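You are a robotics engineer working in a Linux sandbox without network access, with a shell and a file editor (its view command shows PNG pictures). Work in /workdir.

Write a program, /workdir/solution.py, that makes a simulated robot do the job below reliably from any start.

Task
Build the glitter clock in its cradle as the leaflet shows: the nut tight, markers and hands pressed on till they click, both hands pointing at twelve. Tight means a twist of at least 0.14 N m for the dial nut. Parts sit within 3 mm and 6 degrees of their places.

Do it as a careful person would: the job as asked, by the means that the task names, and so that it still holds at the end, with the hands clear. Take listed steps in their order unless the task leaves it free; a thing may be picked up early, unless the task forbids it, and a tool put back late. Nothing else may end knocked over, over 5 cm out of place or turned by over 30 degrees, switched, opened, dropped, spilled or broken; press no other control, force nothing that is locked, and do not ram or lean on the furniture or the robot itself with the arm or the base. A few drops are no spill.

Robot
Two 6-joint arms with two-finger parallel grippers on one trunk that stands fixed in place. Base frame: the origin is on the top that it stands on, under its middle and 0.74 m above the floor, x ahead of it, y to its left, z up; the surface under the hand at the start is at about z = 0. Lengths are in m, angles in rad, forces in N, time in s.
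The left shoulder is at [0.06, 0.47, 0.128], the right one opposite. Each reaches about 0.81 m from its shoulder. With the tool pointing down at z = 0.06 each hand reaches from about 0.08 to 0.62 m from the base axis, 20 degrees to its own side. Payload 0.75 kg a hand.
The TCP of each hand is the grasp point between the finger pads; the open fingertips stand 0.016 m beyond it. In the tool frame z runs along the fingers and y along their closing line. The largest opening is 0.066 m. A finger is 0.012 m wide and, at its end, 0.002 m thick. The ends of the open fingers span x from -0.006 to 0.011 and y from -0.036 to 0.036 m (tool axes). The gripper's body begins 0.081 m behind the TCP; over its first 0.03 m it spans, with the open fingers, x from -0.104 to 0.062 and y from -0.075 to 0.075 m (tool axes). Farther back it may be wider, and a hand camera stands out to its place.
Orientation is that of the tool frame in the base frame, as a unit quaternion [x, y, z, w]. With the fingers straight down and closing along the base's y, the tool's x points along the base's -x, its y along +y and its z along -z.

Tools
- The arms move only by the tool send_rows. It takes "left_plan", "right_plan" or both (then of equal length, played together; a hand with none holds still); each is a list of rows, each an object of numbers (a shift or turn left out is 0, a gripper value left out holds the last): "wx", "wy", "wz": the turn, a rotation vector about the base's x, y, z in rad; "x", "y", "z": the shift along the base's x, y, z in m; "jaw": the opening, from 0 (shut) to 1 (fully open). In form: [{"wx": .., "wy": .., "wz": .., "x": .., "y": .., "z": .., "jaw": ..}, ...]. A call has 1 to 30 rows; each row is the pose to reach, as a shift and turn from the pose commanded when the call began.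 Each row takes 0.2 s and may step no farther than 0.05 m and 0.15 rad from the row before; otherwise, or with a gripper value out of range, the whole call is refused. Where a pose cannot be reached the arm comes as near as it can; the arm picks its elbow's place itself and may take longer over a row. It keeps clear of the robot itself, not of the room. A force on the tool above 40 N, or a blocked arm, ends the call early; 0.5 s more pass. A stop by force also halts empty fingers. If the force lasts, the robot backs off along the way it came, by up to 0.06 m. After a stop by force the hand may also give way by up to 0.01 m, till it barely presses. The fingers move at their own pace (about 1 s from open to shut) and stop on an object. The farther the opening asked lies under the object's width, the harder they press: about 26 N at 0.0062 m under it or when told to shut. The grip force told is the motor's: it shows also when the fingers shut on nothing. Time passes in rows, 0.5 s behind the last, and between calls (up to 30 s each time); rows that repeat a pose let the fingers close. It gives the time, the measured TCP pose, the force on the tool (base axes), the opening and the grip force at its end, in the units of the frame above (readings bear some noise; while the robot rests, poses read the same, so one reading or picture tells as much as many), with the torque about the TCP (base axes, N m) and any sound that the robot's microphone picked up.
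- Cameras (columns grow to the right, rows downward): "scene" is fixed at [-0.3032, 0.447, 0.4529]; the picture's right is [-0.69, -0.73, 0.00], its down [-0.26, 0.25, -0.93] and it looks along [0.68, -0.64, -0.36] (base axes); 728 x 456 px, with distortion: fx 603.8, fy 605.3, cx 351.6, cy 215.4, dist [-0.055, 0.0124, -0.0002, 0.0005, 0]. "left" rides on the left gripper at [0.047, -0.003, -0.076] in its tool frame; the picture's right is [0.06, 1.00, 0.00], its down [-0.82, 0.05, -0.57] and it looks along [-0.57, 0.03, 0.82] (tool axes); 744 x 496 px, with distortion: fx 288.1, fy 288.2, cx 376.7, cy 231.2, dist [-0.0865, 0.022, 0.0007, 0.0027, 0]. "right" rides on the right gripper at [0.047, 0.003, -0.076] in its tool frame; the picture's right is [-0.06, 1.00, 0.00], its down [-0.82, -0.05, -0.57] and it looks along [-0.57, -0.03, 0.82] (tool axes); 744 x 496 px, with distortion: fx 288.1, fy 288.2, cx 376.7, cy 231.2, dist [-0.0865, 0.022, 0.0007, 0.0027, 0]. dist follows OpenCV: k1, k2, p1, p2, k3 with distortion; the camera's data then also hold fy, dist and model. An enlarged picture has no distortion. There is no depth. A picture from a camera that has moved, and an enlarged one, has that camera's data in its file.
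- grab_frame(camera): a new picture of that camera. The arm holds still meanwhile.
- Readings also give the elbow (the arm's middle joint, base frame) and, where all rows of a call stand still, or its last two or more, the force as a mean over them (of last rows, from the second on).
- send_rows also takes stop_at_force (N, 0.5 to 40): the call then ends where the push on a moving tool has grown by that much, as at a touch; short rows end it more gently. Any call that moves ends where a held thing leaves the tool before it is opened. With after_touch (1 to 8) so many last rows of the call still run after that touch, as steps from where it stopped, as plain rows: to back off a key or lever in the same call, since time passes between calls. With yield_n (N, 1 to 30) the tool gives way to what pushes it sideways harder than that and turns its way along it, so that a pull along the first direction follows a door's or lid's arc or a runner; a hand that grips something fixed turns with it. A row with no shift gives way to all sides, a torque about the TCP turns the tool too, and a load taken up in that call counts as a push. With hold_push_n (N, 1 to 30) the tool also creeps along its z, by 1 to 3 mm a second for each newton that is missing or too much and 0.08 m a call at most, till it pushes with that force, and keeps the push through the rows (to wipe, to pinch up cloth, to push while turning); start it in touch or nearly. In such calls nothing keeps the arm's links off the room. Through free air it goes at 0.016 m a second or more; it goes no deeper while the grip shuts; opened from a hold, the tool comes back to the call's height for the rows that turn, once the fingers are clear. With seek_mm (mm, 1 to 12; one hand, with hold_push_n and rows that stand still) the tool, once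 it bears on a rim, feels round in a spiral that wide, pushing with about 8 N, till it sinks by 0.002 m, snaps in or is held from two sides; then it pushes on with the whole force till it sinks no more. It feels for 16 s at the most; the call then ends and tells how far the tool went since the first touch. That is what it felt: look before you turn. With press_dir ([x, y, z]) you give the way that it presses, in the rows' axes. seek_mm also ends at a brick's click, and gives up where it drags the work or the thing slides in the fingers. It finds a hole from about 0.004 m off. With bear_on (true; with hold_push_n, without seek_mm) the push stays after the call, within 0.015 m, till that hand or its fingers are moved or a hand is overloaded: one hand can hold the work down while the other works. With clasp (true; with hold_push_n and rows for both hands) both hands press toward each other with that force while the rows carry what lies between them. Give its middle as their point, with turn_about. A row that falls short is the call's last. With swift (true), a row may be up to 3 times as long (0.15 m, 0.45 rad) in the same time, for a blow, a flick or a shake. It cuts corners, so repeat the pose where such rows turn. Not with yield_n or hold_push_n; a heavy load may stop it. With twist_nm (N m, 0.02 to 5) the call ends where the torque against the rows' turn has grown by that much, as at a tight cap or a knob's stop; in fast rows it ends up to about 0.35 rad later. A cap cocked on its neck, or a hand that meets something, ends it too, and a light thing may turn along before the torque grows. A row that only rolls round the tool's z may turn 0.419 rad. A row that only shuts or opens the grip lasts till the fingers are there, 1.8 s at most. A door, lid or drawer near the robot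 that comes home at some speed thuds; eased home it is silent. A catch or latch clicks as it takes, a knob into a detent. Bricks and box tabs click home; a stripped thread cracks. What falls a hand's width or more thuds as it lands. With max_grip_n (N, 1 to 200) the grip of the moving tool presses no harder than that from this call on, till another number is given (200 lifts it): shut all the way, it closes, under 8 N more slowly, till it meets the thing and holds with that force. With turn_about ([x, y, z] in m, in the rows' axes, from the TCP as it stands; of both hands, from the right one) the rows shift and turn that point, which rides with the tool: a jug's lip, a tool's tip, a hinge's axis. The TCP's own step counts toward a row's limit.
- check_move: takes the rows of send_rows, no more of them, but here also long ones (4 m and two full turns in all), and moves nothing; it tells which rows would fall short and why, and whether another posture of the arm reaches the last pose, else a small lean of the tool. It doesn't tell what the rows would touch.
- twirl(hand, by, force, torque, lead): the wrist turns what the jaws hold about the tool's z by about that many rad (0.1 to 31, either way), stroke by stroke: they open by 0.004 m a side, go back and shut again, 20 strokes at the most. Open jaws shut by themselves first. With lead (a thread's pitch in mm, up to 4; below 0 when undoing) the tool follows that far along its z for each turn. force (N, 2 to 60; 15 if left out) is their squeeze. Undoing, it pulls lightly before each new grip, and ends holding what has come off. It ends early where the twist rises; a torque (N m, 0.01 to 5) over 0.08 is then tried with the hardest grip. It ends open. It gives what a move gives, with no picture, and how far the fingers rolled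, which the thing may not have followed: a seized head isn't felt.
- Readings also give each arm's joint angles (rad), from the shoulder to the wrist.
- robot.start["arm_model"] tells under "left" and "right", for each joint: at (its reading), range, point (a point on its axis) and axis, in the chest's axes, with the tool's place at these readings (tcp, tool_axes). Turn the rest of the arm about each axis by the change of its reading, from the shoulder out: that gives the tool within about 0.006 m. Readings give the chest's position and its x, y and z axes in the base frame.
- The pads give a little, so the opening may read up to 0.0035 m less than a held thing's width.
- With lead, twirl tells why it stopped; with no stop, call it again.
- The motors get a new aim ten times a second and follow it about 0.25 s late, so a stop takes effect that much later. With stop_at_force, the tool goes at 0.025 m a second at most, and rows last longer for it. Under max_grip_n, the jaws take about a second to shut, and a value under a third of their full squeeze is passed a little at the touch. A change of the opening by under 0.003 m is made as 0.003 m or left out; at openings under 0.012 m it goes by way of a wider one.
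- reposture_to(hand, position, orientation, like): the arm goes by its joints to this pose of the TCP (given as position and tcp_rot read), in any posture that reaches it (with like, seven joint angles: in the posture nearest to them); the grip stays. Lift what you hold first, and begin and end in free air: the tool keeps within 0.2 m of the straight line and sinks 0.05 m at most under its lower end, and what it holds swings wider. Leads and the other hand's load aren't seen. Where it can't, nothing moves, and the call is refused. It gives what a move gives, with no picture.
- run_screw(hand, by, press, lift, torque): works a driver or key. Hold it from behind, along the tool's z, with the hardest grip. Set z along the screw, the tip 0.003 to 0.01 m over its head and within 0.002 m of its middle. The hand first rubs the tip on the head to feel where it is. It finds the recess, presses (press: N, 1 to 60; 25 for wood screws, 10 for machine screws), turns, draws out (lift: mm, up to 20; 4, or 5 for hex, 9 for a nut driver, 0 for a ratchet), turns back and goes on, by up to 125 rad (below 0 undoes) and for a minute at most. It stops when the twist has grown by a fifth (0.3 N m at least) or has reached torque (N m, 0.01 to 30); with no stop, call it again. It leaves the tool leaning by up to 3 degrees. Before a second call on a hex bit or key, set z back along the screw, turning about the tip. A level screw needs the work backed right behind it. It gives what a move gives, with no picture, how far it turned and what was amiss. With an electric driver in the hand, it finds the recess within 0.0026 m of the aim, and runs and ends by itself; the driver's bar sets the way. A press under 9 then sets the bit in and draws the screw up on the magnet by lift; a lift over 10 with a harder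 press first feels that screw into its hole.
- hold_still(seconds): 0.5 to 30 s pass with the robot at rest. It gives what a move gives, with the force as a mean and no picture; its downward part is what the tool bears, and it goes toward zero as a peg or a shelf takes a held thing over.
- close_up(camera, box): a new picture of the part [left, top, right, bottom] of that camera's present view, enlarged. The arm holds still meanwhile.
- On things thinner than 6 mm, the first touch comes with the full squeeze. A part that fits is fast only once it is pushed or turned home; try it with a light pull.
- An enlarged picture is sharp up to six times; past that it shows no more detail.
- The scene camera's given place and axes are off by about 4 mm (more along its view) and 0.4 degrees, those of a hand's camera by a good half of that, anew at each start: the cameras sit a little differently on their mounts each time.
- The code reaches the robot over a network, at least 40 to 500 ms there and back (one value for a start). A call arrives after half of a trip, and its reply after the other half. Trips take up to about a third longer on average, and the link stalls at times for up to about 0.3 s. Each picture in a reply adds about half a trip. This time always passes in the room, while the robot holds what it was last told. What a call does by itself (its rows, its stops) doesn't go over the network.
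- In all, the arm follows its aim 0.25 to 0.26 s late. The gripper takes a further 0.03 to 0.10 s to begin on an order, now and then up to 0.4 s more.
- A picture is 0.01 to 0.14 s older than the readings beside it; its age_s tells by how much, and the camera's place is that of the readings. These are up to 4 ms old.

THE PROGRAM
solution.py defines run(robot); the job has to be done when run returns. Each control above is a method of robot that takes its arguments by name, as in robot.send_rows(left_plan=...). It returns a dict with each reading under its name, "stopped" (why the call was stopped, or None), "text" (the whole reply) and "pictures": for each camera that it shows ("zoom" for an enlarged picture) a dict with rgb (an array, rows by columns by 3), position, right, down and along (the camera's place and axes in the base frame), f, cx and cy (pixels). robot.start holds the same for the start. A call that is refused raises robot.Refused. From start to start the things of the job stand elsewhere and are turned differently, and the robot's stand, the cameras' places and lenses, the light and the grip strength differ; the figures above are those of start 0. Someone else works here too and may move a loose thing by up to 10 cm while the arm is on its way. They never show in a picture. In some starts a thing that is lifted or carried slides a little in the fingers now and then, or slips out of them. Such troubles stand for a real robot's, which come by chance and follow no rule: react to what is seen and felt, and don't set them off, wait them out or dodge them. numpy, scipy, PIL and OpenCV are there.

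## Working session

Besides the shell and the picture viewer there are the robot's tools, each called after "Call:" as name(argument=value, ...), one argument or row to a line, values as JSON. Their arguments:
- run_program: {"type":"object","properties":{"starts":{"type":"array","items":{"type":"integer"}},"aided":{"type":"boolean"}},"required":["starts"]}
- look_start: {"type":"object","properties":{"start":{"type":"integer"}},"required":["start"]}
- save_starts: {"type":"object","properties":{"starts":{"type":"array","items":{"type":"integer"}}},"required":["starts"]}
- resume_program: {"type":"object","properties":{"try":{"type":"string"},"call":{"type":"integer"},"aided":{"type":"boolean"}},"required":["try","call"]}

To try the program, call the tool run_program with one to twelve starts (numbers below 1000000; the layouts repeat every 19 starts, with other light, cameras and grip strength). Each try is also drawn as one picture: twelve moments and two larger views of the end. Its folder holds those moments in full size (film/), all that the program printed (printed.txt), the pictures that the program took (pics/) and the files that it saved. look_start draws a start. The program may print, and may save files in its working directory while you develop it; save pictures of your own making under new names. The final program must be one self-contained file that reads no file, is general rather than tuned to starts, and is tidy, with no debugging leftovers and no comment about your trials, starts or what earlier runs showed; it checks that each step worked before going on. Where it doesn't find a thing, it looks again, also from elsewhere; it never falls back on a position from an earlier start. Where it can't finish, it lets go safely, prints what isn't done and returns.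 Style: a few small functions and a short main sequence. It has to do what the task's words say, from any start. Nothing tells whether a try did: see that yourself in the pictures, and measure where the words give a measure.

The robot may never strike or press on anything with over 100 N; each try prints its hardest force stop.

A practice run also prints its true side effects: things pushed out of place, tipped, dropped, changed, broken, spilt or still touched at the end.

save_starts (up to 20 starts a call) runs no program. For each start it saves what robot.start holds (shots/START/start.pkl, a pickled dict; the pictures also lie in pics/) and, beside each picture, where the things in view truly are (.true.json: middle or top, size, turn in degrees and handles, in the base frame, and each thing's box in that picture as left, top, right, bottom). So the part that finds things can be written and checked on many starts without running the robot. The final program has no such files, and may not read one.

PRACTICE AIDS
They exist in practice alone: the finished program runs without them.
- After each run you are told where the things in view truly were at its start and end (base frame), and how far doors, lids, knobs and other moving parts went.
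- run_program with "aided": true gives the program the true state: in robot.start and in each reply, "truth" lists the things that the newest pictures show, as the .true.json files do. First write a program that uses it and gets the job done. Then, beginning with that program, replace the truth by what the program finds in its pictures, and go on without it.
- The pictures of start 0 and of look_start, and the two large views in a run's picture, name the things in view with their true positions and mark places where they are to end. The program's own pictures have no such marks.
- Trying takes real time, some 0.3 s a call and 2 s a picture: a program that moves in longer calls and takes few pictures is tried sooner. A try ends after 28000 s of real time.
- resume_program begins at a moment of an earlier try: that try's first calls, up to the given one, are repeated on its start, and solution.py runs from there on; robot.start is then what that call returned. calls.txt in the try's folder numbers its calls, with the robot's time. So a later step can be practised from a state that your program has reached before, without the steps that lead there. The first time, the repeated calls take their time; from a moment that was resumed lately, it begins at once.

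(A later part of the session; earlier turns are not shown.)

```bash
cd /workdir/dev/src; wc -l *; cat a_geom.py c_arm.py
```

```text
      0 __pycache__
    107 a_geom.py
    366 b_vision.py
    244 c_arm.py
    158 d_scene.py
     96 e_survey.py
    199 f_parts.py
    287 g_skills.py
    261 h_job.py
   1718 total
import collections
import copy
import itertools

import cv2
import numpy as np
from scipy.optimize import least_squares
from scipy.spatial.transform import Rotation

MM = 0.001
DEG = np.pi / 180
inv = np.linalg.inv
norm = np.linalg.norm


# ---------------------------------------------------------------- poses (4 x 4, also stacked)

def pose(position=(0, 0, 0), axes=np.eye(3)):
    position, axes = np.asarray(position, float), np.asarray(axes, float)
    result = np.zeros(np.broadcast_shapes(position.shape[:-1], axes.shape[:-2]) + (4, 4))
    result[..., :3, :3], result[..., :3, 3], result[..., 3, 3] = axes, position, 1
    return result


def spin(axis, angle):
    """The turn about coordinate axis 0, 1 or 2."""
    result = pose(np.zeros(np.shape(angle) + (3,)))
    i, j = (axis + 1) % 3, (axis + 2) % 3
    result[..., i, i] = result[..., j, j] = np.cos(angle)
    result[..., j, i], result[..., i, j] = np.sin(angle), -np.sin(angle)
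    return result


def turns(count):
    return spin(2, np.arange(count) * 2 * np.pi / count)


def from_vector(vector):
    """The pose for a shift followed by a rotation vector."""
    vector = np.array(vector, float)
    return pose(vector[..., :3], Rotation.from_rotvec(vector[..., 3:]).as_matrix())


def to_vector(frame):
    return np.concatenate([frame[..., :3, 3], Rotation.from_matrix(frame[..., :3, :3]).as_rotvec()], -1)


def moved(frame, points):
    return points @ np.swapaxes(frame[..., :3, :3], -1, -2) + frame[..., None, :3, 3]


def difference(goal, start):
    """Shift and turn from one pose to another, in the base's axes."""
    turn = goal[..., :3, :3] @ np.swapaxes(start[..., :3, :3], -1, -2)
    return to_vector(pose(goal[..., :3, 3] - start[..., :3, 3], turn))


def raised(frame, height):
    return pose((0, 0, height)) @ frame


def heading(frame):
    return np.arctan2(frame[1, 0], frame[0, 0])


def wrapped(angle):
    return (angle + np.pi) % (2 * np.pi) - np.pi


def downward(yaw, pitch=0.0):
    """The tool pointing down with its camera behind it, seen along yaw; pitch swings the fingers ahead."""
    return spin(2, yaw) @ spin(1, np.pi - np.asarray(pitch))


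# ---------------------------------------------------------------- kinematics

# The program's tool frame lies between the fingertips: TIP is its place in the frame of the TCP.
UPPER_ARM, FOREARM, TIP = np.array([0.05955, 0, 0.3]), 0.3, np.array([0.0028, 0, 0.016])
HAND = TIP + (0, 0, 0.1997)
LINKS = [(2, pose()), (1, pose(UPPER_ARM)), (1, pose((FOREARM, 0, 0))), (0, pose()), (1, pose()),
         (0, spin(1, np.pi / 2) @ pose(HAND))]
JOINT_LOW = np.array([-2.0, -1.2, -1.1, -1.9, 0.2, -2.9])
JOINT_HIGH = np.array([2.0, 1.17, 1.45, 1.9, 2.1, 2.9])


def link_frames(joints, shoulder):
    """The frame at the end of each link; the last one is the tool's."""
    frames = [pose(shoulder)]
    for index, (axis, link) in enumerate(LINKS):
        frames.append(frames[-1] @ spin(axis, joints[..., index]) @ link)
    return frames[1:]


def solve_joints(tool, shoulder, stretch=0.9999):
    """Elbow-up joint angles for a tool pose; out of reach, those of the arm stretched toward it."""
    wrist = tool[..., :3, 3] - tool[..., :3, :3] @ HAND - shoulder
    upper, bend, span = norm(UPPER_ARM), np.arctan2(UPPER_ARM[0], UPPER_ARM[2]), norm(wrist, axis=-1)
    chord = np.clip(span, 0.05, stretch * (upper + FOREARM))
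    at_shoulder = np.arccos((upper ** 2 + chord ** 2 - FOREARM ** 2) / (2 * upper * chord))
    at_elbow = np.arccos((upper ** 2 + FOREARM ** 2 - chord ** 2) / (2 * upper * FOREARM))
    waist = np.arctan2(wrist[..., 1], wrist[..., 0])
    lean = np.arccos(wrist[..., 2] / span) - at_shoulder - bend
    elbow = np.pi / 2 - at_elbow + bend
    rest = spin(1, -lean - elbow) @ spin(2, -waist) @ tool @ spin(1, -np.pi / 2)
    return np.stack([waist, lean, elbow, np.arctan2(rest[..., 1, 0], -rest[..., 2, 0]),
                     np.arccos(np.clip(rest[..., 0, 0], -1, 1)),
                     np.arctan2(rest[..., 0, 1], rest[..., 0, 2])], -1)
from b_vision import *  # DEV


# ---------------------------------------------------------------- the arm

class Trouble(Exception):
    """A step did not work out as it should."""


FULL_OPENING, SAFE_HEIGHT = 0.066, 0.065
ROW_KEYS = ("x", "y", "z", "wx", "wy", "wz")
HOME = np.array([0, 0.05, -0.1, 0, 1.62, 0])
# What the readings miss: the shoulder's place and lean, joint zeros, sag under gravity, the camera's mount.
ERROR_SPREAD = np.repeat([0.008, 0.005, 0.04, 0.015, 0.004, 0.005], [3, 2, 6, 4, 3, 3])
FRICTION, FRICTION_PER_REACH = np.array([1.5, 2, 4, 2.5, 3.5, 1]) / 1000, np.array([0, 35, 8, 0, 0, 0]) / 1000
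# How far each joint's aim must lead, per N m at the shoulder, for a push straight down.
GIVE = np.array([0, 1, 0.37, 0, 0, 0]) / 215
# Cuts through a finger, in mm: z, least and greatest x, its inner and outer side beyond half the opening.
FINGER = [(0, -5.5, 5.5, 0, 2), (-5, -7.5, 6.6, 0.5, 4), (-10, -9.4, 7.7, 1, 6.3), (-16, -11.7, 9, 1.5, 9),
          (-26, -15.5, 11, 2.6, 13.3), (-36, -19.5, 13, 3.8, 17.5), (-52, -26, 16.5, 5.5, 24.5), (-72, -32, 25, 7.5, 28)]
BODY = MM * np.array([(x, y, -93) for x in (-27, 21) for y in range(-78, 79, 26)]
                     + [(x, y, -111) for x in (-112, -85, -58) for y in (-28, 0, 28)]
                     + [(x, y, z) for x, z in ((47, -76), (64, -89)) for y in (-14, 14)]
                     + [(x, y, z) for x in (-40, 35) for y in (-40, 40) for z in (-145, -215)])
# The robot keeps its hand this far from a block of these half sizes at the foot of its arm.
FOOT_DISTANCE, FOOT = 0.097, np.array([0.029, 0.022, 0.042])


def finger_points(opening, side, margin=0.0):
    return np.array([(x * MM + np.sign(x) * margin, side * (opening / 2 + y), z * MM + margin)
                     for z, low, high, inner, outer in FINGER for x in (low, 0, high)
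                     for y in (inner * MM - margin, outer * MM + margin)])


def gripper_points(opening):
    return np.vstack([finger_points(opening, -1), finger_points(opening, 1), BODY])


class Arm:
    """One arm. Poses given to it and by it are true ones; it turns them into readings with its error model."""

    def __init__(self, robot, side, scene):
        self.robot, self.side, self.scene = robot, side, scene
        self.shoulder = np.array([0.06, 0.47 if side == "left" else -0.47, 0.128])
        self.errors, self.tint, self.calibrated, self.rounds = np.zeros(21), np.ones(3), False, 0
        self.partner, self.load, self.hold, self.held_width, self.snapped = None, None, None, 0.0, False
        self.note(robot.start)
        self.aimed = self.joints
        self.mount = inv(self.reading) @ camera_pose(robot.start["pictures"][side])

    def note(self, reply):
        """Take over the readings of a reply; tells why the call was stopped, if it was."""
        side = self.side
        axes = Rotation.from_quat(reply[side + "_tcp_rot"]).as_matrix()
        self.reading = pose(reply[side + "_position"], axes) @ pose(TIP)
        self.joints, self.width = solve_joints(self.reading, self.shoulder), reply[side + "_width"]
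        self.force, self.reply = np.array(reply[side + "_ft_force"]), reply
        self.snapped |= "snap" in reply.get("text", "")
        if self.load:
            self.load.pose = self.tool @ self.hold
        return reply.get("stopped") or "out of reach" * ("out of reach" in reply.get("text", ""))

    def true_tool(self, joints, errors=None):
        errors = self.errors if errors is None else errors
        frames, angles = link_frames(joints, self.shoulder), joints + errors[5:11]
        for index in range(1, 5):
            lever = frames[-1][..., :3, 3] - frames[index - 1][..., :3, 3]
            angles[..., index] += errors[10 + index] * np.cross(frames[index][..., :3, LINKS[index][0]], lever)[..., 2]
        return pose(self.shoulder) @ from_vector([*errors[:5], 0]) @ link_frames(angles, np.zeros(3))[-1]

    def true_camera(self, joints, errors=None):
        errors = self.errors if errors is None else errors
        return self.true_tool(joints, errors) @ self.mount @ from_vector(errors[15:])

    @property
    def tool(self):
        return self.true_tool(self.joints)

    def joints_for(self, tool):
        joints = wanted = solve_joints(tool, self.shoulder, 0.997)
        for _ in range(3):
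            joints = joints + wrapped(wanted - solve_joints(self.true_tool(joints), self.shoulder))
        return joints

    def bearing(self, point):
        return np.arctan2(point[1] - self.shoulder[1], point[0] - self.shoulder[0])

    def points(self, joints, opening):
        """Points all over the gripper and what it holds, in these postures."""
        load = [moved(self.hold, solid[::1 + len(solid) // 40]) for solid in self.load.shape.bulk] if self.load else []
        return moved(self.true_tool(joints), np.vstack([gripper_points(opening), *load]))

    def gap(self, joints, opening, ignore=()):
        """How clear of everything the gripper, its load and the arm are in these postures."""
        frames = link_frames(joints, self.shoulder)
        elbow = (frames[1] @ pose((-UPPER_ARM[0], 0, 0)))[..., None, :3, 3]
        past_foot = np.abs(moved(frames[-1], gripper_points(FULL_OPENING)) - self.shoulder * (1, 1, 0)) - FOOT
        return np.min([self.scene.gap(self.points(joints, opening), (*ignore, self.load)), self.scene.room_gap(elbow) - 0.06,
                       norm(np.maximum(past_foot, 0), axis=-1).min(-1) - FOOT_DISTANCE], 0)

    def awkwardness(self, tools, opening, ignore=(), least=0.0005, ample=0.008):
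        """How strained or cramped each of these tool poses is; infinite where it cannot be taken."""
        joints, total = self.joints_for(tools), np.full(tools.shape[:-2], np.inf)
        valid = ((joints > JOINT_LOW) & (joints < JOINT_HIGH)).all(-1)
        valid &= solve_joints(tools, self.shoulder)[..., 2] > JOINT_LOW[2]
        if valid.any():
            gaps = self.gap(joints[valid], opening, ignore)
            strain = (np.maximum(np.abs(joints[valid] - HOME) - (9, 0.8, 0.8, 0.6, 0.7, 1.6), 0) ** 2).sum(1)
            total[valid] = np.where(gaps < least, np.inf, strain + 4 * ramp(gaps, ample, least) ** 2)
        return total

    def in_steps(self, start, goal, step):
        """Postures from one to another, so close together that the tool moves no more than a step between them."""
        tools = link_frames(np.linspace(start, goal, 11), self.shoulder)[-1]
        moves = difference(tools[1:], tools[:-1])
        count = max(norm(moves[:, :3], axis=1).max() / step, norm(moves[:, 3:], axis=1).max() / min(0.14, 4 * step))
        return np.linspace(start, goal, int(10 * count) + 2)[1:]

    def send(self, aims, opening=None, **options):
        """Change the joints' aims as these do from their first; tells why the arm was stopped, if it was."""
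        aims = np.array(aims) - aims[0] + self.aimed
        path = link_frames(aims, self.shoulder)[-1] @ pose(-TIP)
        for first in range(0, len(path) - 1, 22):
            rows = [dict(zip(ROW_KEYS, step)) for step in difference(path[first + 1:first + 23], path[first]).tolist()]
            if opening is not None:
                rows[0]["jaw"] = float(np.clip(opening / FULL_OPENING, 0, 1))
            stopped = self.note(self.robot.send_rows(**{self.side + "_plan": rows}, **options))
            if stopped:
                self.aimed = self.joints
                return stopped
        self.aimed = aims[-1]

    def anchor(self):
        """Command the present pose outright, so that the joints' aims are known exactly."""
        self.aimed, tcp = self.joints, self.reading @ pose(-TIP)
        self.note(self.robot.reposture_to(hand=self.side, position=tcp[:3, 3].tolist(), like=self.reply[self.side + "_joint angles"],
                                          orientation=Rotation.from_matrix(tcp[:3, :3]).as_quat().tolist()))

    def roll(self, angle, step=0.38, **options):
        """Turn the last joint alone."""
        angles = np.r_[np.linspace(0, angle, int(abs(angle) / step) + 2), angle]
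        return self.send(np.outer(angles, np.eye(6)[5]), **options)

    def play(self, postures, rest, opening=None, **options):
        """Send the arm through these postures, leading each joint by the angle that its friction swallows."""
        reach = norm(link_frames(postures[-1], np.zeros(3))[-1][:2, 3])
        friction, lead, aims = FRICTION + reach * FRICTION_PER_REACH, np.zeros(6), [self.joints]
        for before, after in zip([self.joints, *postures], postures):
            lead = np.clip(lead + 20 * (after - before), -friction, friction)
            aims.extend(self.in_steps(aims[-1], after + lead, 0.046))
        return self.send(aims + aims[-1:] * rest + [postures[-1]], opening, **options)

    def travel(self, tool, opening=None, step=0.035, margin=0.015):
        """Go to a pose through free air, rising toward the home posture on the way if that is needed."""
        ends, wide = np.array([self.joints, self.joints_for(tool)]), max(self.width, opening or 0)
        for blend in (0, 0.1, 0.2, 0.35, 0.6, 1):
            corners = [ends[0], *(ends + blend * (HOME - ends) * (0, 1, 1, 1, 1, 0)), ends[1]]
            probes = np.vstack([self.in_steps(a, b, 0.008) for a, b in zip([ends[0], *corners], corners)])
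            gaps, heights = self.gap(probes, wide), self.points(probes, wide)[..., 2].min(1)
            away = norm(self.true_tool(probes)[:, None, :2, 3] - self.true_tool(ends)[:, :2, 3], axis=2)
            if ((gaps > np.minimum((gaps[[0, -1]] - MM + away / 6).min(1), margin))
                    & (heights > np.minimum((heights[[0, -1]] - 5 * MM + away / 2).min(1), SAFE_HEIGHT))).all():
                break
        legs = [self.in_steps(a, b, step) for a, b in zip(corners, corners[1:]) if norm(a - b) > 0]
        stopped = self.play(np.vstack(legs or [ends[1]]), 3, opening)
        if stopped:
            raise Trouble(f"the {self.side} arm was stopped on its way: {stopped}")

    def glide(self, tool, step=0.01, rest=4, opening=None, **options):
        """Go straight to a near pose; tells why the arm was stopped, if it was."""
        start = self.tool
        move = to_vector(inv(start) @ tool)
        count = int(max(norm(move[:3]) / step, norm(move[3:]) / min(0.13, 10 * step))) + 1
        joints = self.joints_for(start @ from_vector(np.linspace(0, 1, count + 1)[1:, None] * move))
        return self.play(joints, rest, opening, **options)

    def settle(self, tool, tolerance=0.7 * MM, tries=5):
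        """Creep up to a pose until the soft joints have really got there."""
        for _ in range(tries):
            miss = difference(tool, self.tool)
            log("   settle", np.round(miss * 1e3, 1))  # DEV
            if norm(miss[:2]) < tolerance and abs(miss[2]) < 3 * tolerance and norm(miss[3:]) < 1.5 * DEG:
                return
            if self.glide(tool):
                raise Trouble("the hand met something")

    def feel(self, tools):
        """Go through poses that something may keep the hand from, and stop pressing on it afterwards."""
        joints = self.joints_for(tools)
        if self.play(joints, 3):
            raise Trouble("the hand met something")
        self.send([joints[-1], self.joints])

    def lower(self, tool):
        """Come gently down to a pose; tells how far above it the hand has stayed."""
        height = (self.tool - tool)[2, 3] - 2 * MM
        self.feel(pose([(0, 0, z) for z in np.linspace(height, -MM, int(abs(height) / (3 * MM)) + 2)]) @ tool)
        log("   lower", np.round(difference(self.tool, tool) * 1e3, 1), self.force)  # DEV
        return (self.tool - tool)[2, 3]

    def push(self, *forces):
        """Add these forces, one after the other, to a push straight down: the soft joints aim past the touch."""
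        return self.send(np.outer([0, *forces], norm(self.reading[:2, 3] - self.shoulder[:2]) * GIVE))

    def press(self, force):
        self.push(*force * np.array([0.3, 0.55, 0.75, 0.9, 1, 1, 1, 1, 0.6, 0.3, 0, 0, 0]))

    def grip(self, opening, **options):
        self.play(self.joints[None], 5, opening, **options)

    def develop(self, data):
        """The picture for a camera's data, with the camera where it truly was."""
        joints = solve_joints(camera_pose(data) @ inv(self.mount), self.shoulder)
        fingers = [moved(self.true_tool(joints), finger_points(data["opening"], side, MM)) for side in (-1, 1)]
        picture = Picture(data, self.true_camera(joints), self.tint, fingers)
        picture.data, picture.joints = data, joints
        return picture

    def picture(self, target=None, radius=None, of_load=False):
        """A wide picture, or an enlarged one of what lies within a radius round the target."""
        if target is None:
            data = self.robot.grab_frame(camera=self.side)["pictures"][self.side]
        else:
            lens = Picture(self.robot.start["pictures"][self.side], self.true_camera(self.joints))
            middle, half = np.clip(lens.project(target), 40, lens.size - 40), radius * lens.pixels_per_metre(target)
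            corners = np.clip(middle + np.outer((-1, 1), (1.2, 1)) * max(half, 41), 0, lens.size - 1)
            data = self.robot.close_up(camera=self.side, box=corners.astype(int).ravel().tolist())["pictures"]["zoom"]
        log_picture(self, data)  # DEV
        picture = self.develop({**data, "opening": self.width})
        if self.load and not of_load:
            picture.hide(self.load.solids(MM if radius else 5 * MM))
        return picture

    def view(self, target, distance, yaws, slants, drops, costs=0.0, least=0.02):
        """The best tool pose that shows the target from this distance, or None.

        The line of sight has a yaw and a slant from the vertical; `drop` puts it below the picture's middle.
        """
        yaws, slants, drops, costs = (grid.ravel() for grid in np.broadcast_arrays(yaws, slants, drops, costs))
        sight = 35 * DEG + drops
        behind = np.c_[np.sin(sight), 0 * sight, -np.cos(sight)] * distance - self.mount[:3, 3]
        tools = pose(target) @ downward(self.bearing(target) + yaws, slants - sight) @ pose(behind)
        costs = costs + self.awkwardness(tools, FULL_OPENING, least=least, ample=least + 0.02)
        return tools[costs.argmin()] if np.isfinite(costs.min()) else Nonewc: __pycache__: Is a directory
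```

```bash
cd /workdir/dev/src; cat d_scene.py e_survey.py
```

```text
from c_arm import *  # DEV


# ---------------------------------------------------------------- what stands on the table

class Thing:
    """Something in the scene: `sure` once it was seen from close by, `fitted` once it is part of the clock."""

    def __init__(self, shape, frame, seen_from=None):
        self.shape, self.pose, self.seen_from = shape, frame, seen_from
        self.sure, self.fitted, self.setbacks = False, False, 0

    @property
    def place(self):
        return self.pose[:3, 3]

    @property
    def middle(self):
        return (self.pose @ pose(self.shape.middle))[:3, 3]

    def solids(self, margin=0.0):
        return [moved(self.pose, solid + margin * np.sign(solid - solid.mean(0))) for solid in self.shape.bulk]


TRUNK = Shape("trunk", black, [lathe((55, 0), (55, 110)), lathe((35, 0), (35, 700))])
ARM_BASE = Shape("arm base", black, [lathe((105, 0), (105, 25)), lathe((70, 0), (70, 150))])
STAND = Shape("stand", brown, [lathe((45, 0), (45, 45))])
BIG = [TRAY, CRADLE, MOVEMENT, DIAL]
MAP_STEP, MAP_CORNER, MAP_SIZE = 0.005, np.array([-0.3, -0.9]), (240, 340)
GROUND = np.stack([*np.meshgrid(*[MAP_CORNER[i] + MAP_STEP * np.arange(MAP_SIZE[i]) for i in (0, 1)], indexing="ij"),
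                   np.zeros(MAP_SIZE)], -1)


def distance_map(blocked):
    return cv2.distanceTransform((~blocked).astype(np.uint8), cv2.DIST_L2, 5) * MAP_STEP


def look_up(ground_map, points):
    cells = np.clip(np.round((points[..., :2] - MAP_CORNER) / MAP_STEP), 0, np.array(MAP_SIZE) - 1).astype(int)
    return ground_map[cells[..., 0], cells[..., 1]]


def tidied(mask, holes, specks):
    closed = cv2.morphologyEx(mask.astype(np.uint8), cv2.MORPH_CLOSE, np.ones((holes, holes)))
    return cv2.morphologyEx(closed, cv2.MORPH_OPEN, np.ones((specks, specks))) > 0


class Scene:
    """The known things, and maps of the distance to the walls and leaflet and to cloth on the table."""

    def __init__(self):
        self.stand = Thing(STAND, pose((0, 0, -1)))
        self.fixed = [self.stand, Thing(TRUNK, pose())] + [Thing(ARM_BASE, pose((0.06, y, 0))) for y in (-0.47, 0.47)]
        self.things = []
        self.room = self.cloth = np.ones(MAP_SIZE)

    def the(self, shape):
        return next((thing for thing in self.things if thing.shape is shape), None)

    def loose(self):
        return [thing for thing in self.things if thing.shape not in BIG and not thing.fitted]

    def move(self, thing, frame):
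        """Note a thing's new pose; the parts of the clock move together."""
        change = frame @ inv(thing.pose)
        for other in self.things:
            if other is thing or other.fitted and thing.fitted:
                other.pose = change @ other.pose

    def level(self, place):
        """The height of what a small thing rests on at this place."""
        for shape, top in ((DIAL, FACE), (TRAY, 5 * MM)):
            thing = self.the(shape)
            if thing and shape.distance(moved(inv(thing.pose), np.array([[*place[:2], thing.place[2]]])))[0] < 0:
                return thing.place[2] + top
        return 0.0

    def room_gap(self, points):
        leaning = points - points[..., 2:] * (0.3, 0, 0)
        return look_up(self.room, leaning).min(-1)

    def gap(self, points, ignore=()):
        """The least distance from each set of points to anything."""
        gaps = np.minimum(points[..., 2], outside(look_up(self.cloth, points) - MAP_STEP, points[..., 2] - 0.045))
        gaps = np.minimum(gaps.min(-1), self.room_gap(points) - MAP_STEP)
        low, high = points.reshape(-1, 3).min(0), points.reshape(-1, 3).max(0)
        for thing in self.fixed + self.things:
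            extent = (thing.shape.radius + 0.05,) * 2 + (0.1,)
            if thing not in ignore and (thing.place > low - extent).all() and (thing.place < high + extent).all():
                gaps = np.minimum(gaps, thing.shape.distance(moved(inv(thing.pose), points)).min(-1))
        return gaps

    def chart(self, pictures, dial):
        """Make the maps from wide pictures: the walls and the leaflet are paler than the table."""
        total, weight, cloth = np.zeros((3, *MAP_SIZE))
        for picture in map(copy.copy, pictures):
            picture.hide(dial.solids(0.015))
            pixels = picture.project(GROUND)
            shown = picture.shows(pixels) & ((GROUND - picture.camera[:3, 3]) @ picture.camera[:3, 2] > 0.1)
            colours = picture.sample(pixels)
            share = shown * picture.likeness(plain, colours)
            total, weight = total + share * picture.likeness(paleness, colours), weight + share
            cloth += shown * (picture.likeness(navy, colours) - 2 * share)
        sums = [cv2.GaussianBlur(layer, (0, 0), 1) + 1e-4 * cv2.GaussianBlur(layer, (0, 0), 12) for layer in (total, weight)]
        shade = sums[0] / (sums[1] + 1e-12)
        x, y = GROUND[..., 0], GROUND[..., 1]
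        table = np.median(shade[(abs(x - 0.35) < 0.1) & (abs(y + 0.25) < 0.3)])
        tall = tidied((shade > table + 0.055) & ((x > 0.35) & (y < 0.1) | (x > 0.6) | (x > 0.25) & (y < -0.55)), 3, 13)
        tall = np.logical_or.accumulate(tall | tall[int((0.3 - MAP_CORNER[0]) / MAP_STEP)])
        self.room = distance_map(tall) - distance_map(~tall)
        self.cloth = distance_map(tidied(tidied((cloth > 0.3) & (x > 0.1) & (y > 0), 1, 5), 25, 1))


# ---------------------------------------------------------------- recognising the large things

def best_fit(pictures, shape, guesses, slack, reaches, count=160):
    return max((Fit(pictures, shape, guess, slack, reaches, count) for guess in guesses), key=lambda fit: fit.match)


def twelve_direction(picture, middle):
    """The dial's yaw from its colours: it is blue at nine and red at three."""
    points = middle + MM * np.array([(x, y, 0) for x in range(-55, 56, 5) for y in range(-55, 56, 5)
                                     if np.hypot(x, y) < 55])
    pixels = picture.project(points)
    redness = picture.likeness(lambda red, blue, light: red - blue / 2, picture.sample(pixels[None]))[0]
    shown = picture.shows(pixels)
    slope = np.linalg.lstsq(np.c_[points[:, :2], np.ones(len(points))][shown], redness[shown], rcond=None)[0]
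    return np.arctan2(slope[1], slope[0])


def wall_contrast(picture, frame):
    """How much brighter the wall round the cradle's pocket and notch is than the shade on its two sides."""
    x, y = np.meshgrid(np.arange(-45, 46), np.arange(-45, 52))
    block, pocket, notch = (np.maximum(abs(x) - width / 2, abs(y - middle) - length / 2)
                            for width, length, middle in ((73, 83, 5), (57.5, 57.5, 0), (19, 40, 19)))
    beside = np.maximum(block, -np.minimum(pocket, notch))
    light = np.log(picture.sample(picture.project(moved(frame, MM * np.dstack([x, y, 35 + 0 * x]))))[..., 0] + 10)
    return light[abs(beside + 2) < 1.5].mean() - light[abs(beside - 1.5) < 1.1].mean()


def spot(picture, shape, level):
    """Fits for all that looks like this large thing in a picture, standing at this level."""
    sides = shape.size[:2]
    top = level + shape.solids[0][:, 2].max()
    for blob in blobs(picture, shape.material, top, 0.6 * sides.min(), 9):
        if blob.width < 0.75 * sides.min() or blob.length > 1.25 * sides.max() + 0.025:
            continue
        if shape is DIAL:
            blob.middle = cv2.minEnclosingCircle(blob.edge / np.float32(MM))[0] * np.array(MM)
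            yaws = twelve_direction(picture, np.array([*blob.middle, top])) + np.array([0, -12, 12]) * DEG
        else:
            yaws = blob.direction + np.arange(1, 5, 2 if shape is TRAY else 1) * np.pi / 2
        yield best_fit([picture], shape, [pose((*blob.middle, level)) @ spin(2, yaw) for yaw in yaws],
                       (15, 15, 10, 4, 4, 15), (12, 6, 3), 240)


def levelled(frame, level):
    return pose((*frame[:2, 3], level)) @ spin(2, heading(frame))
from d_scene import *  # DEV


# ---------------------------------------------------------------- looking round and calibrating

# Where the hands look round from: bearing (degrees) and distance from the shoulder, height, pitch (degrees).
LOOKOUTS = {"right": [(-10, 0.3, 0.26, 0), (-10, 0.24, 0.2, -15), (40, 0.24, 0.2, -15), (70, 0.24, 0.2, -15),
                      (50, 0.3, 0.26, 0), (50, 0.5, 0.26, 15), (60, 0.45, 0.26, 0), (70, 0.5, 0.26, 15)],
            "left": [(-75, 0.3, 0.25, -10), (-65, 0.36, 0.25, -10), (-45, 0.4, 0.25, 0)]}
PARKING = {"right": (25, 0.27, 0.26, 0), "left": (-5, 0.26, 0.24, 0)}
# Distance, and in degrees the line of sight's yaw, its slant and how far below the picture's middle it lies.
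CALIBRATION_VIEWS = [(0.26, 0, 10, 10), (0.36, 0, 30, 0), (0.25, 0, 50, 15), (0.3, -70, 20, 15), (0.2, -140, 30, 5),
                     (0.2, -40, 45, 10), (0.18, 0, 5, 15), (0.2, 40, 45, 10), (0.22, 70, 25, 10), (0.2, 140, 30, 5)]
LOOSELY, ON_TABLE = (15, 15, 10, 4, 4, 10), (10, 10, 0.3, 0.1, 0.1, 10)


def station(arm, bearing, distance, height, pitch):
    place = arm.shoulder * (1, 1, 0) + (distance * np.cos(bearing * DEG), distance * np.sin(bearing * DEG), height)
    return pose(place) @ downward(bearing * DEG, pitch * DEG)


def park(arm):
    parking = station(arm, *PARKING[arm.side])
    if norm(arm.tool[:3, 3] - parking[:3, 3]) > 0.04:
        arm.travel(parking)


def look_round(arm):
    """Wide pictures of the whole table, each time from slightly different places."""
    pictures, shift = [], np.array([(0, 0, 0, 0), (7, 0.01, 0.01, 2), (3, -0.02, 0.03, -4)])[arm.rounds % 3]
    arm.rounds += 1
    for lookout in LOOKOUTS[arm.side]:
        arm.travel(station(arm, *lookout + shift))
        pictures.append(arm.picture())
    if arm.calibrated:
        return pictures
    arm.tint = table_tint([picture.data for picture in pictures])
    return [arm.develop(picture.data) for picture in pictures]


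def adjust(arm, landmark, fits, freedom):
    """Find the arm's errors, and the landmark's place, that explain these fits; tells how far off each stays."""
    joints = np.array([fit.pictures[0].joints for fit in fits])
    seen = np.array([inv(fit.pictures[0].camera) @ fit.pose for fit in fits])
    noise = inv([fit.information + np.eye(6) for fit in fits]) + np.diag(np.repeat([0.2 * MM, 0.0007], 3) ** 2)
    weights, start = inv(np.linalg.cholesky(noise)), landmark.pose
    spread = np.r_[ERROR_SPREAD, freedom, freedom, 10 * freedom]

    def placed(values):
        return start @ pose((*values[21:23], 0)) @ spin(2, values[23])

    def misfit(values):
        gaps = to_vector(inv(arm.true_camera(joints, values[:21]) @ seen) @ placed(values))
        return np.r_[(weights @ gaps[..., None]).ravel(), values / spread]

    result = least_squares(misfit, np.r_[arm.errors, 0, 0, 0], x_scale=spread, loss="soft_l1", f_scale=3, ftol=1e-4)
    arm.errors, landmark.pose = result.x[:21], placed(result.x)
    return np.sqrt(np.mean(result.fun[:-24].reshape(-1, 6) ** 2, 1))


def calibrate(arm, landmark):
    """Learn what the arm's readings miss by looking at one thing from many sides."""
    shape, fits = landmark.shape, []
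    asides, shares = np.meshgrid(np.arange(-45, 46, 15), (1, 0.75, 0.5))
    for distance, yaw, slant, drop in CALIBRATION_VIEWS:
        top = landmark.place + (0, 0, shape.height)
        tool = arm.view(top, distance, (yaw + asides) * DEG, slant * shares * DEG, drop * DEG,
                        (asides / 30) ** 2 + 3 * (1 - shares), least=0.03)
        if tool is None:
            continue
        arm.travel(tool, margin=0.03)
        picture = arm.picture(top, shape.radius + 0.025)
        guesses = [guess for fit in spot(picture, shape, landmark.place[2]) for guess in fit.pose @ turns(2)
                   if abs(heading(inv(landmark.pose) @ guess)) < 0.25]
        fit = best_fit([picture], shape, [landmark.pose] + guesses, LOOSELY, (12, 6, 3, 1.5, 1), 320)
        log("  view", np.round(to_vector(inv(landmark.pose) @ fit.pose) * 1e3, 1), round(fit.match, 2))  # DEV
        if fit.match > 0.3:
            fits.append(fit)
            misfits = adjust(arm, landmark, fits, 0.02)
            log("   adjust", np.round(misfits, 1))  # DEV
            if misfits.max() > 2.5:
                del fits[misfits.argmax()]
                adjust(arm, landmark, fits, 0.02)
    if len(fits) < 6:
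        raise Trouble(f"the {arm.side} arm's views of the {shape.name} do not agree")
    arm.calibrated = True
    return [fit.pictures[0] for fit in fits]


def learn_dial(arm, dial, pictures):
    """Learn the dial's glitter pattern, and with it refine the arm's errors."""
    for count in (1, len(pictures)):
        pictures, DIAL.pattern = [arm.develop(picture.data) for picture in pictures], None
        dial.pose = Fit(pictures, DIAL, dial.pose, (2, 2, 0.01, 0.01, 0.01, 2), (2, 1, 0.7), 320).pose
        DIAL.pattern = learn_pattern(pictures[:count], dial.pose)
        adjust(arm, dial, [Fit([picture], DIAL, dial.pose, LOOSELY, (3, 1)) for picture in pictures], 0.01)
```

```bash
cd /workdir/dev/src; cat f_parts.py
```

```text
from e_survey import *  # DEV


# ---------------------------------------------------------------- finding the parts

CHANCE = np.random.default_rng(1)


def look_at(arm, target, distance, yaw, slant):
    """Bring the hand's camera as near to this view of the target as the arm allows."""
    asides, slants = np.arange(-90, 91, 15)[:, None, None], np.array([0, -12, 12, 24])[:, None]
    for factor in (1, 1.3, 1.8):
        tool = arm.view(target, distance * factor, yaw + asides * DEG, (slant + slants) * DEG,
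                        np.array([8, 20]) * DEG, (asides / 30) ** 2 + (slants / 12) ** 2 + np.array([0, 0.7]), 0.025)
        if tool is not None:
            return arm.travel(tool, FULL_OPENING)
    raise Trouble(f"the {arm.side} hand cannot get a view")


def in_plain_view(picture, thing):
    sight = thing.middle - picture.camera[:3, 3]
    pixels = picture.project(np.vstack(thing.solids(4 * MM)))
    return norm(sight[:2]) < -1.15 * sight[2] and norm(sight) < 0.5 and picture.shows(pixels).all()


def still_there(picture, thing):
    points = moved(thing.pose, thing.shape.solids[0] * 0.6 + thing.shape.solids[0].mean(0) * 0.4)
    return picture.likeness(thing.shape.material, picture.sample(picture.project(points)[None])).mean() > 0.15


def unknown(material, length, width):
    return Shape("unknown", material, [slab(length / MM, width / MM, 0.45 * width / MM, (0, 16))])


def sightings(scene, picture):
    """A box round each gold or black patch that is of the size of a small part."""
    dial = scene.the(DIAL)
    face = dial.place + (0, 0, FACE)
    for material, level in itertools.product((gold, black), [0] + [face[2]] * dial.fitted):
        for blob in blobs(picture, material, level + 8 * MM, 7 * MM, 5 if material is black else 1):
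            place = np.array([*blob.middle, level])
            on_dial = norm(picture.on_level(picture.project(place + (0, 0, 8 * MM)), face[2]) - face) < DIAL.radius
            if (blob.whole and 9 * MM < blob.width < 0.032 and blob.length < 0.075 and -0.03 < place[0] < 0.62
                    and min(look_up(scene.room, place), look_up(scene.cloth, place)) > 0.004 and on_dial == (level > 0)):
                yield Thing(unknown(material, blob.length, blob.width), pose(place) @ spin(2, blob.direction), picture.camera[:3, 3])


def overlap(thing, other):
    return (thing.shape.material is other.shape.material
            and thing.shape.distance(moved(inv(thing.pose), other.middle[None]))[0] < 5 * MM)


def spot_best(scene, pictures, shape, level):
    if shape is MOVEMENT:
        pictures = [copy.copy(picture) for picture in pictures]
        for picture in pictures:
            picture.hide([solid for thing in (*scene.fixed, scene.the(DIAL)) for solid in thing.solids()])
    fits = [fit for picture in pictures for fit in spot(picture, shape, level)
            if fit.match > 0.45 and look_up(scene.room, fit.pose[:3, 3]) > 0.02]
    return max(fits, key=lambda fit: fit.support * fit.match, default=None)


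def notice(scene, picture):
    """Bring the scene up to date with a wide picture; tells which small things in it are not settled yet."""
    dial, movement = scene.the(DIAL), scene.the(MOVEMENT)
    for thing in map(scene.the, (TRAY, DIAL) if dial.fitted else BIG):
        fit = spot_best(scene, [picture], thing.shape, thing.place[2])
        if (fit and norm(fit.pose[:2, 3] - thing.place[:2]) > 0.015 + 0.3 * max(0.7 - fit.match, 0)
                and fit.support > 40 + Fit([picture], thing.shape, thing.pose, LOOSELY, (5, 3), 240).support):
            log("  MOVED", thing.shape.name, thing.place * 1e3, fit.pose[:3, 3] * 1e3, fit.match, fit.support)  # DEV
            scene.move(thing, levelled(fit.pose, thing.place[2]))
            thing.sure = False
    picture = copy.copy(picture)
    picture.hide([solid for thing in (*scene.fixed, scene.the(CRADLE), movement) for solid in thing.solids(3 * MM)], dial.solids())
    picture.hide([moved(dial.pose, NUMERAL), *movement.solids(3 * MM)[-2:]]
                 + [solid for thing in scene.things if thing.fitted and thing.shape not in BIG for solid in thing.solids(3 * MM)])
    for thing in scene.loose():
        if in_plain_view(picture, thing) and not (thing.sure and still_there(picture, thing)):
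            scene.things.remove(thing)
    fresh = [new for new in sightings(scene, picture) if not any(old.sure and overlap(old, new) for old in scene.loose())]
    scene.things += [new for new in fresh if not any(overlap(old, new) for old in scene.loose())]
    return fresh


def likelihood(pictures, shape, frame):
    """How well each picture on its own shows this shape at about this pose, roughly and in detail."""
    rough = [Fit([picture], shape, frame, (1.5, 1.5, 1.5, 3, 3, 3), (2.5, 1.5, 1.5), 80) for picture in pictures]
    fine = [Fit(fit.pictures, shape, fit.pose, (1, 1, 1, 3, 3, 3), (1, 0.5, 0.4)) for fit in rough]
    return np.mean([fit.match for fit in rough + fine])


def guesses_for(shape, seen, level):
    """Poses in which a part would cover the patch that was seen; glare may have hidden either end of a hand."""
    count = 8 if shape in LYING else 2 if shape in HANDS else 1
    spare = (shape.size[1] - seen.shape.size[0]) / 2
    for turn in turns(count):
        frame = pose((*seen.middle[:2], level)) @ spin(2, heading(seen.pose) + np.pi / 2) @ turn
        rays = moved(frame, np.vstack(shape.solids)) - seen.seen_from
        patch = moved(inv(seen.pose), seen.seen_from + rays * (seen.middle - seen.seen_from)[2] / rays[:, 2:])
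        frame = pose(-seen.pose[:3, :2] @ (patch.max(0) + patch.min(0))[:2] / 2) @ frame
        yield from frame @ pose([(0, spare, 0), (0, -spare, 0)] if shape in HANDS and spare > 3 * MM else [(0, 0, 0)])


def recognise(pictures, seen, level):
    """The part and pose that explain best what these close pictures show of a thing, and how well."""
    slack, found = (5, 5, 1.5, 10 if level else 1, 1, 25), []
    for shape in ROUND + HANDS + LYING + [POCKETED] * int(0 < level < 0.01):
        if shape.material is seen[0].shape.material:
            guesses = [guess for each in seen[-3:] for guess in guesses_for(shape, each, level)]
            best = best_fit(pictures, shape, guesses, slack, (6, 4, 2.5, 1.5, 1), 80).pose
            found += [(likelihood(pictures, shape, frame), shape, frame)
                      for frame in [best] + [best @ spin(2, np.pi)] * (shape in LYING)]
    log("   recognise", [(entry[1].name, float(round(entry[0], 2))) for entry in found])  # DEV
    return max(found, key=lambda entry: entry[0])


def examine(arm, thing):
    """Look at a small thing from close by and from several sides, to settle what it is and how it lies."""
    def look(yaw):
        look_at(arm, target, 0.2, yaw, 30)
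        near = [other for other in notice(scene, arm.picture())
                if other.shape.material is material and norm(other.middle - target) < 0.03]
        seen.extend(sorted(near, key=lambda other: norm(other.middle - target))[:1])
        latest = (seen or [thing])[-1]
        pictures.append(arm.picture(latest.middle, latest.shape.size.max() / 2 + 0.014))
        return latest.middle

    scene, pictures, material, aside = arm.scene, [], thing.shape.material, CHANCE.uniform(-10, 10)
    seen = [copy.copy(thing)] * (thing.shape.name == "unknown" and thing.seen_from is not None)
    target, thing.sure = thing.middle, False
    thing.setbacks += 0.1
    for yaw in (aside - 55, aside + 55):
        target = look(yaw * DEG)
    if seen:
        match, shape, frame = recognise(pictures, seen, scene.level(target))
        if shape in LYING:
            look(wrapped(2 * (heading(frame) - arm.bearing(target))) / 2)
            match, shape, frame = recognise(pictures, seen, scene.level(target))
        if match < 0.35:
            shape, frame = unknown(material, 0.02, 0.02), levelled(pose(target), frame[2, 3])
        thing.shape, thing.pose, thing.sure = shape, frame, True
        log("  examined", thing.shape.name, np.round(thing.middle * 1e3, 1), round(heading(thing.pose) / DEG), round(match, 2))  # DEV
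    stale = [other for other in scene.loose() if not other.sure and any(overlap(other, each) for each in (thing, *seen))]
    scene.things = [other for other in scene.things if other not in (thing, *stale)] + [thing] * thing.sure


def measure(arm, thing):
    """Look at the cradle, the movement or the dial from two sides, and settle its pose; tells if it is there."""
    shape, pictures = thing.shape, []
    for yaw in (-55 * DEG, 55 * DEG):
        look_at(arm, thing.middle, shape.radius + 0.14, yaw, 15)
        wide = arm.picture()
        fit = spot_best(arm.scene, [wide], shape, thing.place[2]) or Fit([wide], shape, thing.pose, LOOSELY, (8, 5, 3))
        if fit.match < 0.45:
            return False
        if norm(fit.pose[:2, 3] - thing.place[:2]) > 0.006:
            pictures = []
        thing.pose = levelled(fit.pose, thing.place[2])
        notice(arm.scene, wide)
        pictures.append(arm.picture(thing.middle, shape.radius + 0.02))
    guesses = [thing.pose @ spin(2, turn * np.pi / 2) for turn in range(1 if shape is DIAL else 4)]
    fit = best_fit(pictures, shape, guesses, (10, 10, 1, 0.5, 0.5, 10), (8, 4, 2, 1), 300)
    thing.pose, thing.sure = fit.pose, fit.match > 0.4
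    if shape is CRADLE:
        thing.pose = max((fit.pose @ spin(2, turn * np.pi / 2) for turn in range(4)),
                         key=lambda frame: sum(wall_contrast(picture, frame) for picture in pictures))
    log("  measured", shape.name, np.round(thing.place * 1e3, 1), round(heading(thing.pose) / DEG, 1), round(fit.match, 2))  # DEV
    return thing.sure


def search(arm):
    """Look round once more, and give what could not be made out before another chance."""
    for thing in arm.scene.loose():
        thing.sure &= thing.shape.name != "unknown"
    for picture in look_round(arm):
        notice(arm.scene, picture)


def locate(arm, shape):
    """The cradle, the movement or the dial, with its pose settled."""
    thing = arm.scene.the(shape)
    if not thing.sure and not measure(arm, thing):
        raise Trouble(f"the {shape.name} cannot be made out")
    return thing


def find(arm, kind):
    """The handiest loose part of this kind, seen from close by; None if there is none to be seen."""
    def unlikeliness(thing):
        sides = np.sort(thing.shape.size[:2]) - np.sort(kind.size[:2])
        size = 0 if thing.shape.kind is kind else norm(np.maximum(np.abs(sides - (0, 4 * MM)) - (2 * MM, 6 * MM), 0))
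        return norm(thing.place - arm.shoulder) + 30 * size + thing.setbacks - 0.5 * (thing.shape.kind is kind)

    for _ in range(20):
        thing = min((thing for thing in arm.scene.loose() if thing.shape.material is kind.material
                     and (thing.shape.kind is kind or not thing.sure)), key=unlikeliness, default=None)
        if thing is None or thing.sure:
            return thing
        examine(arm, thing)
```

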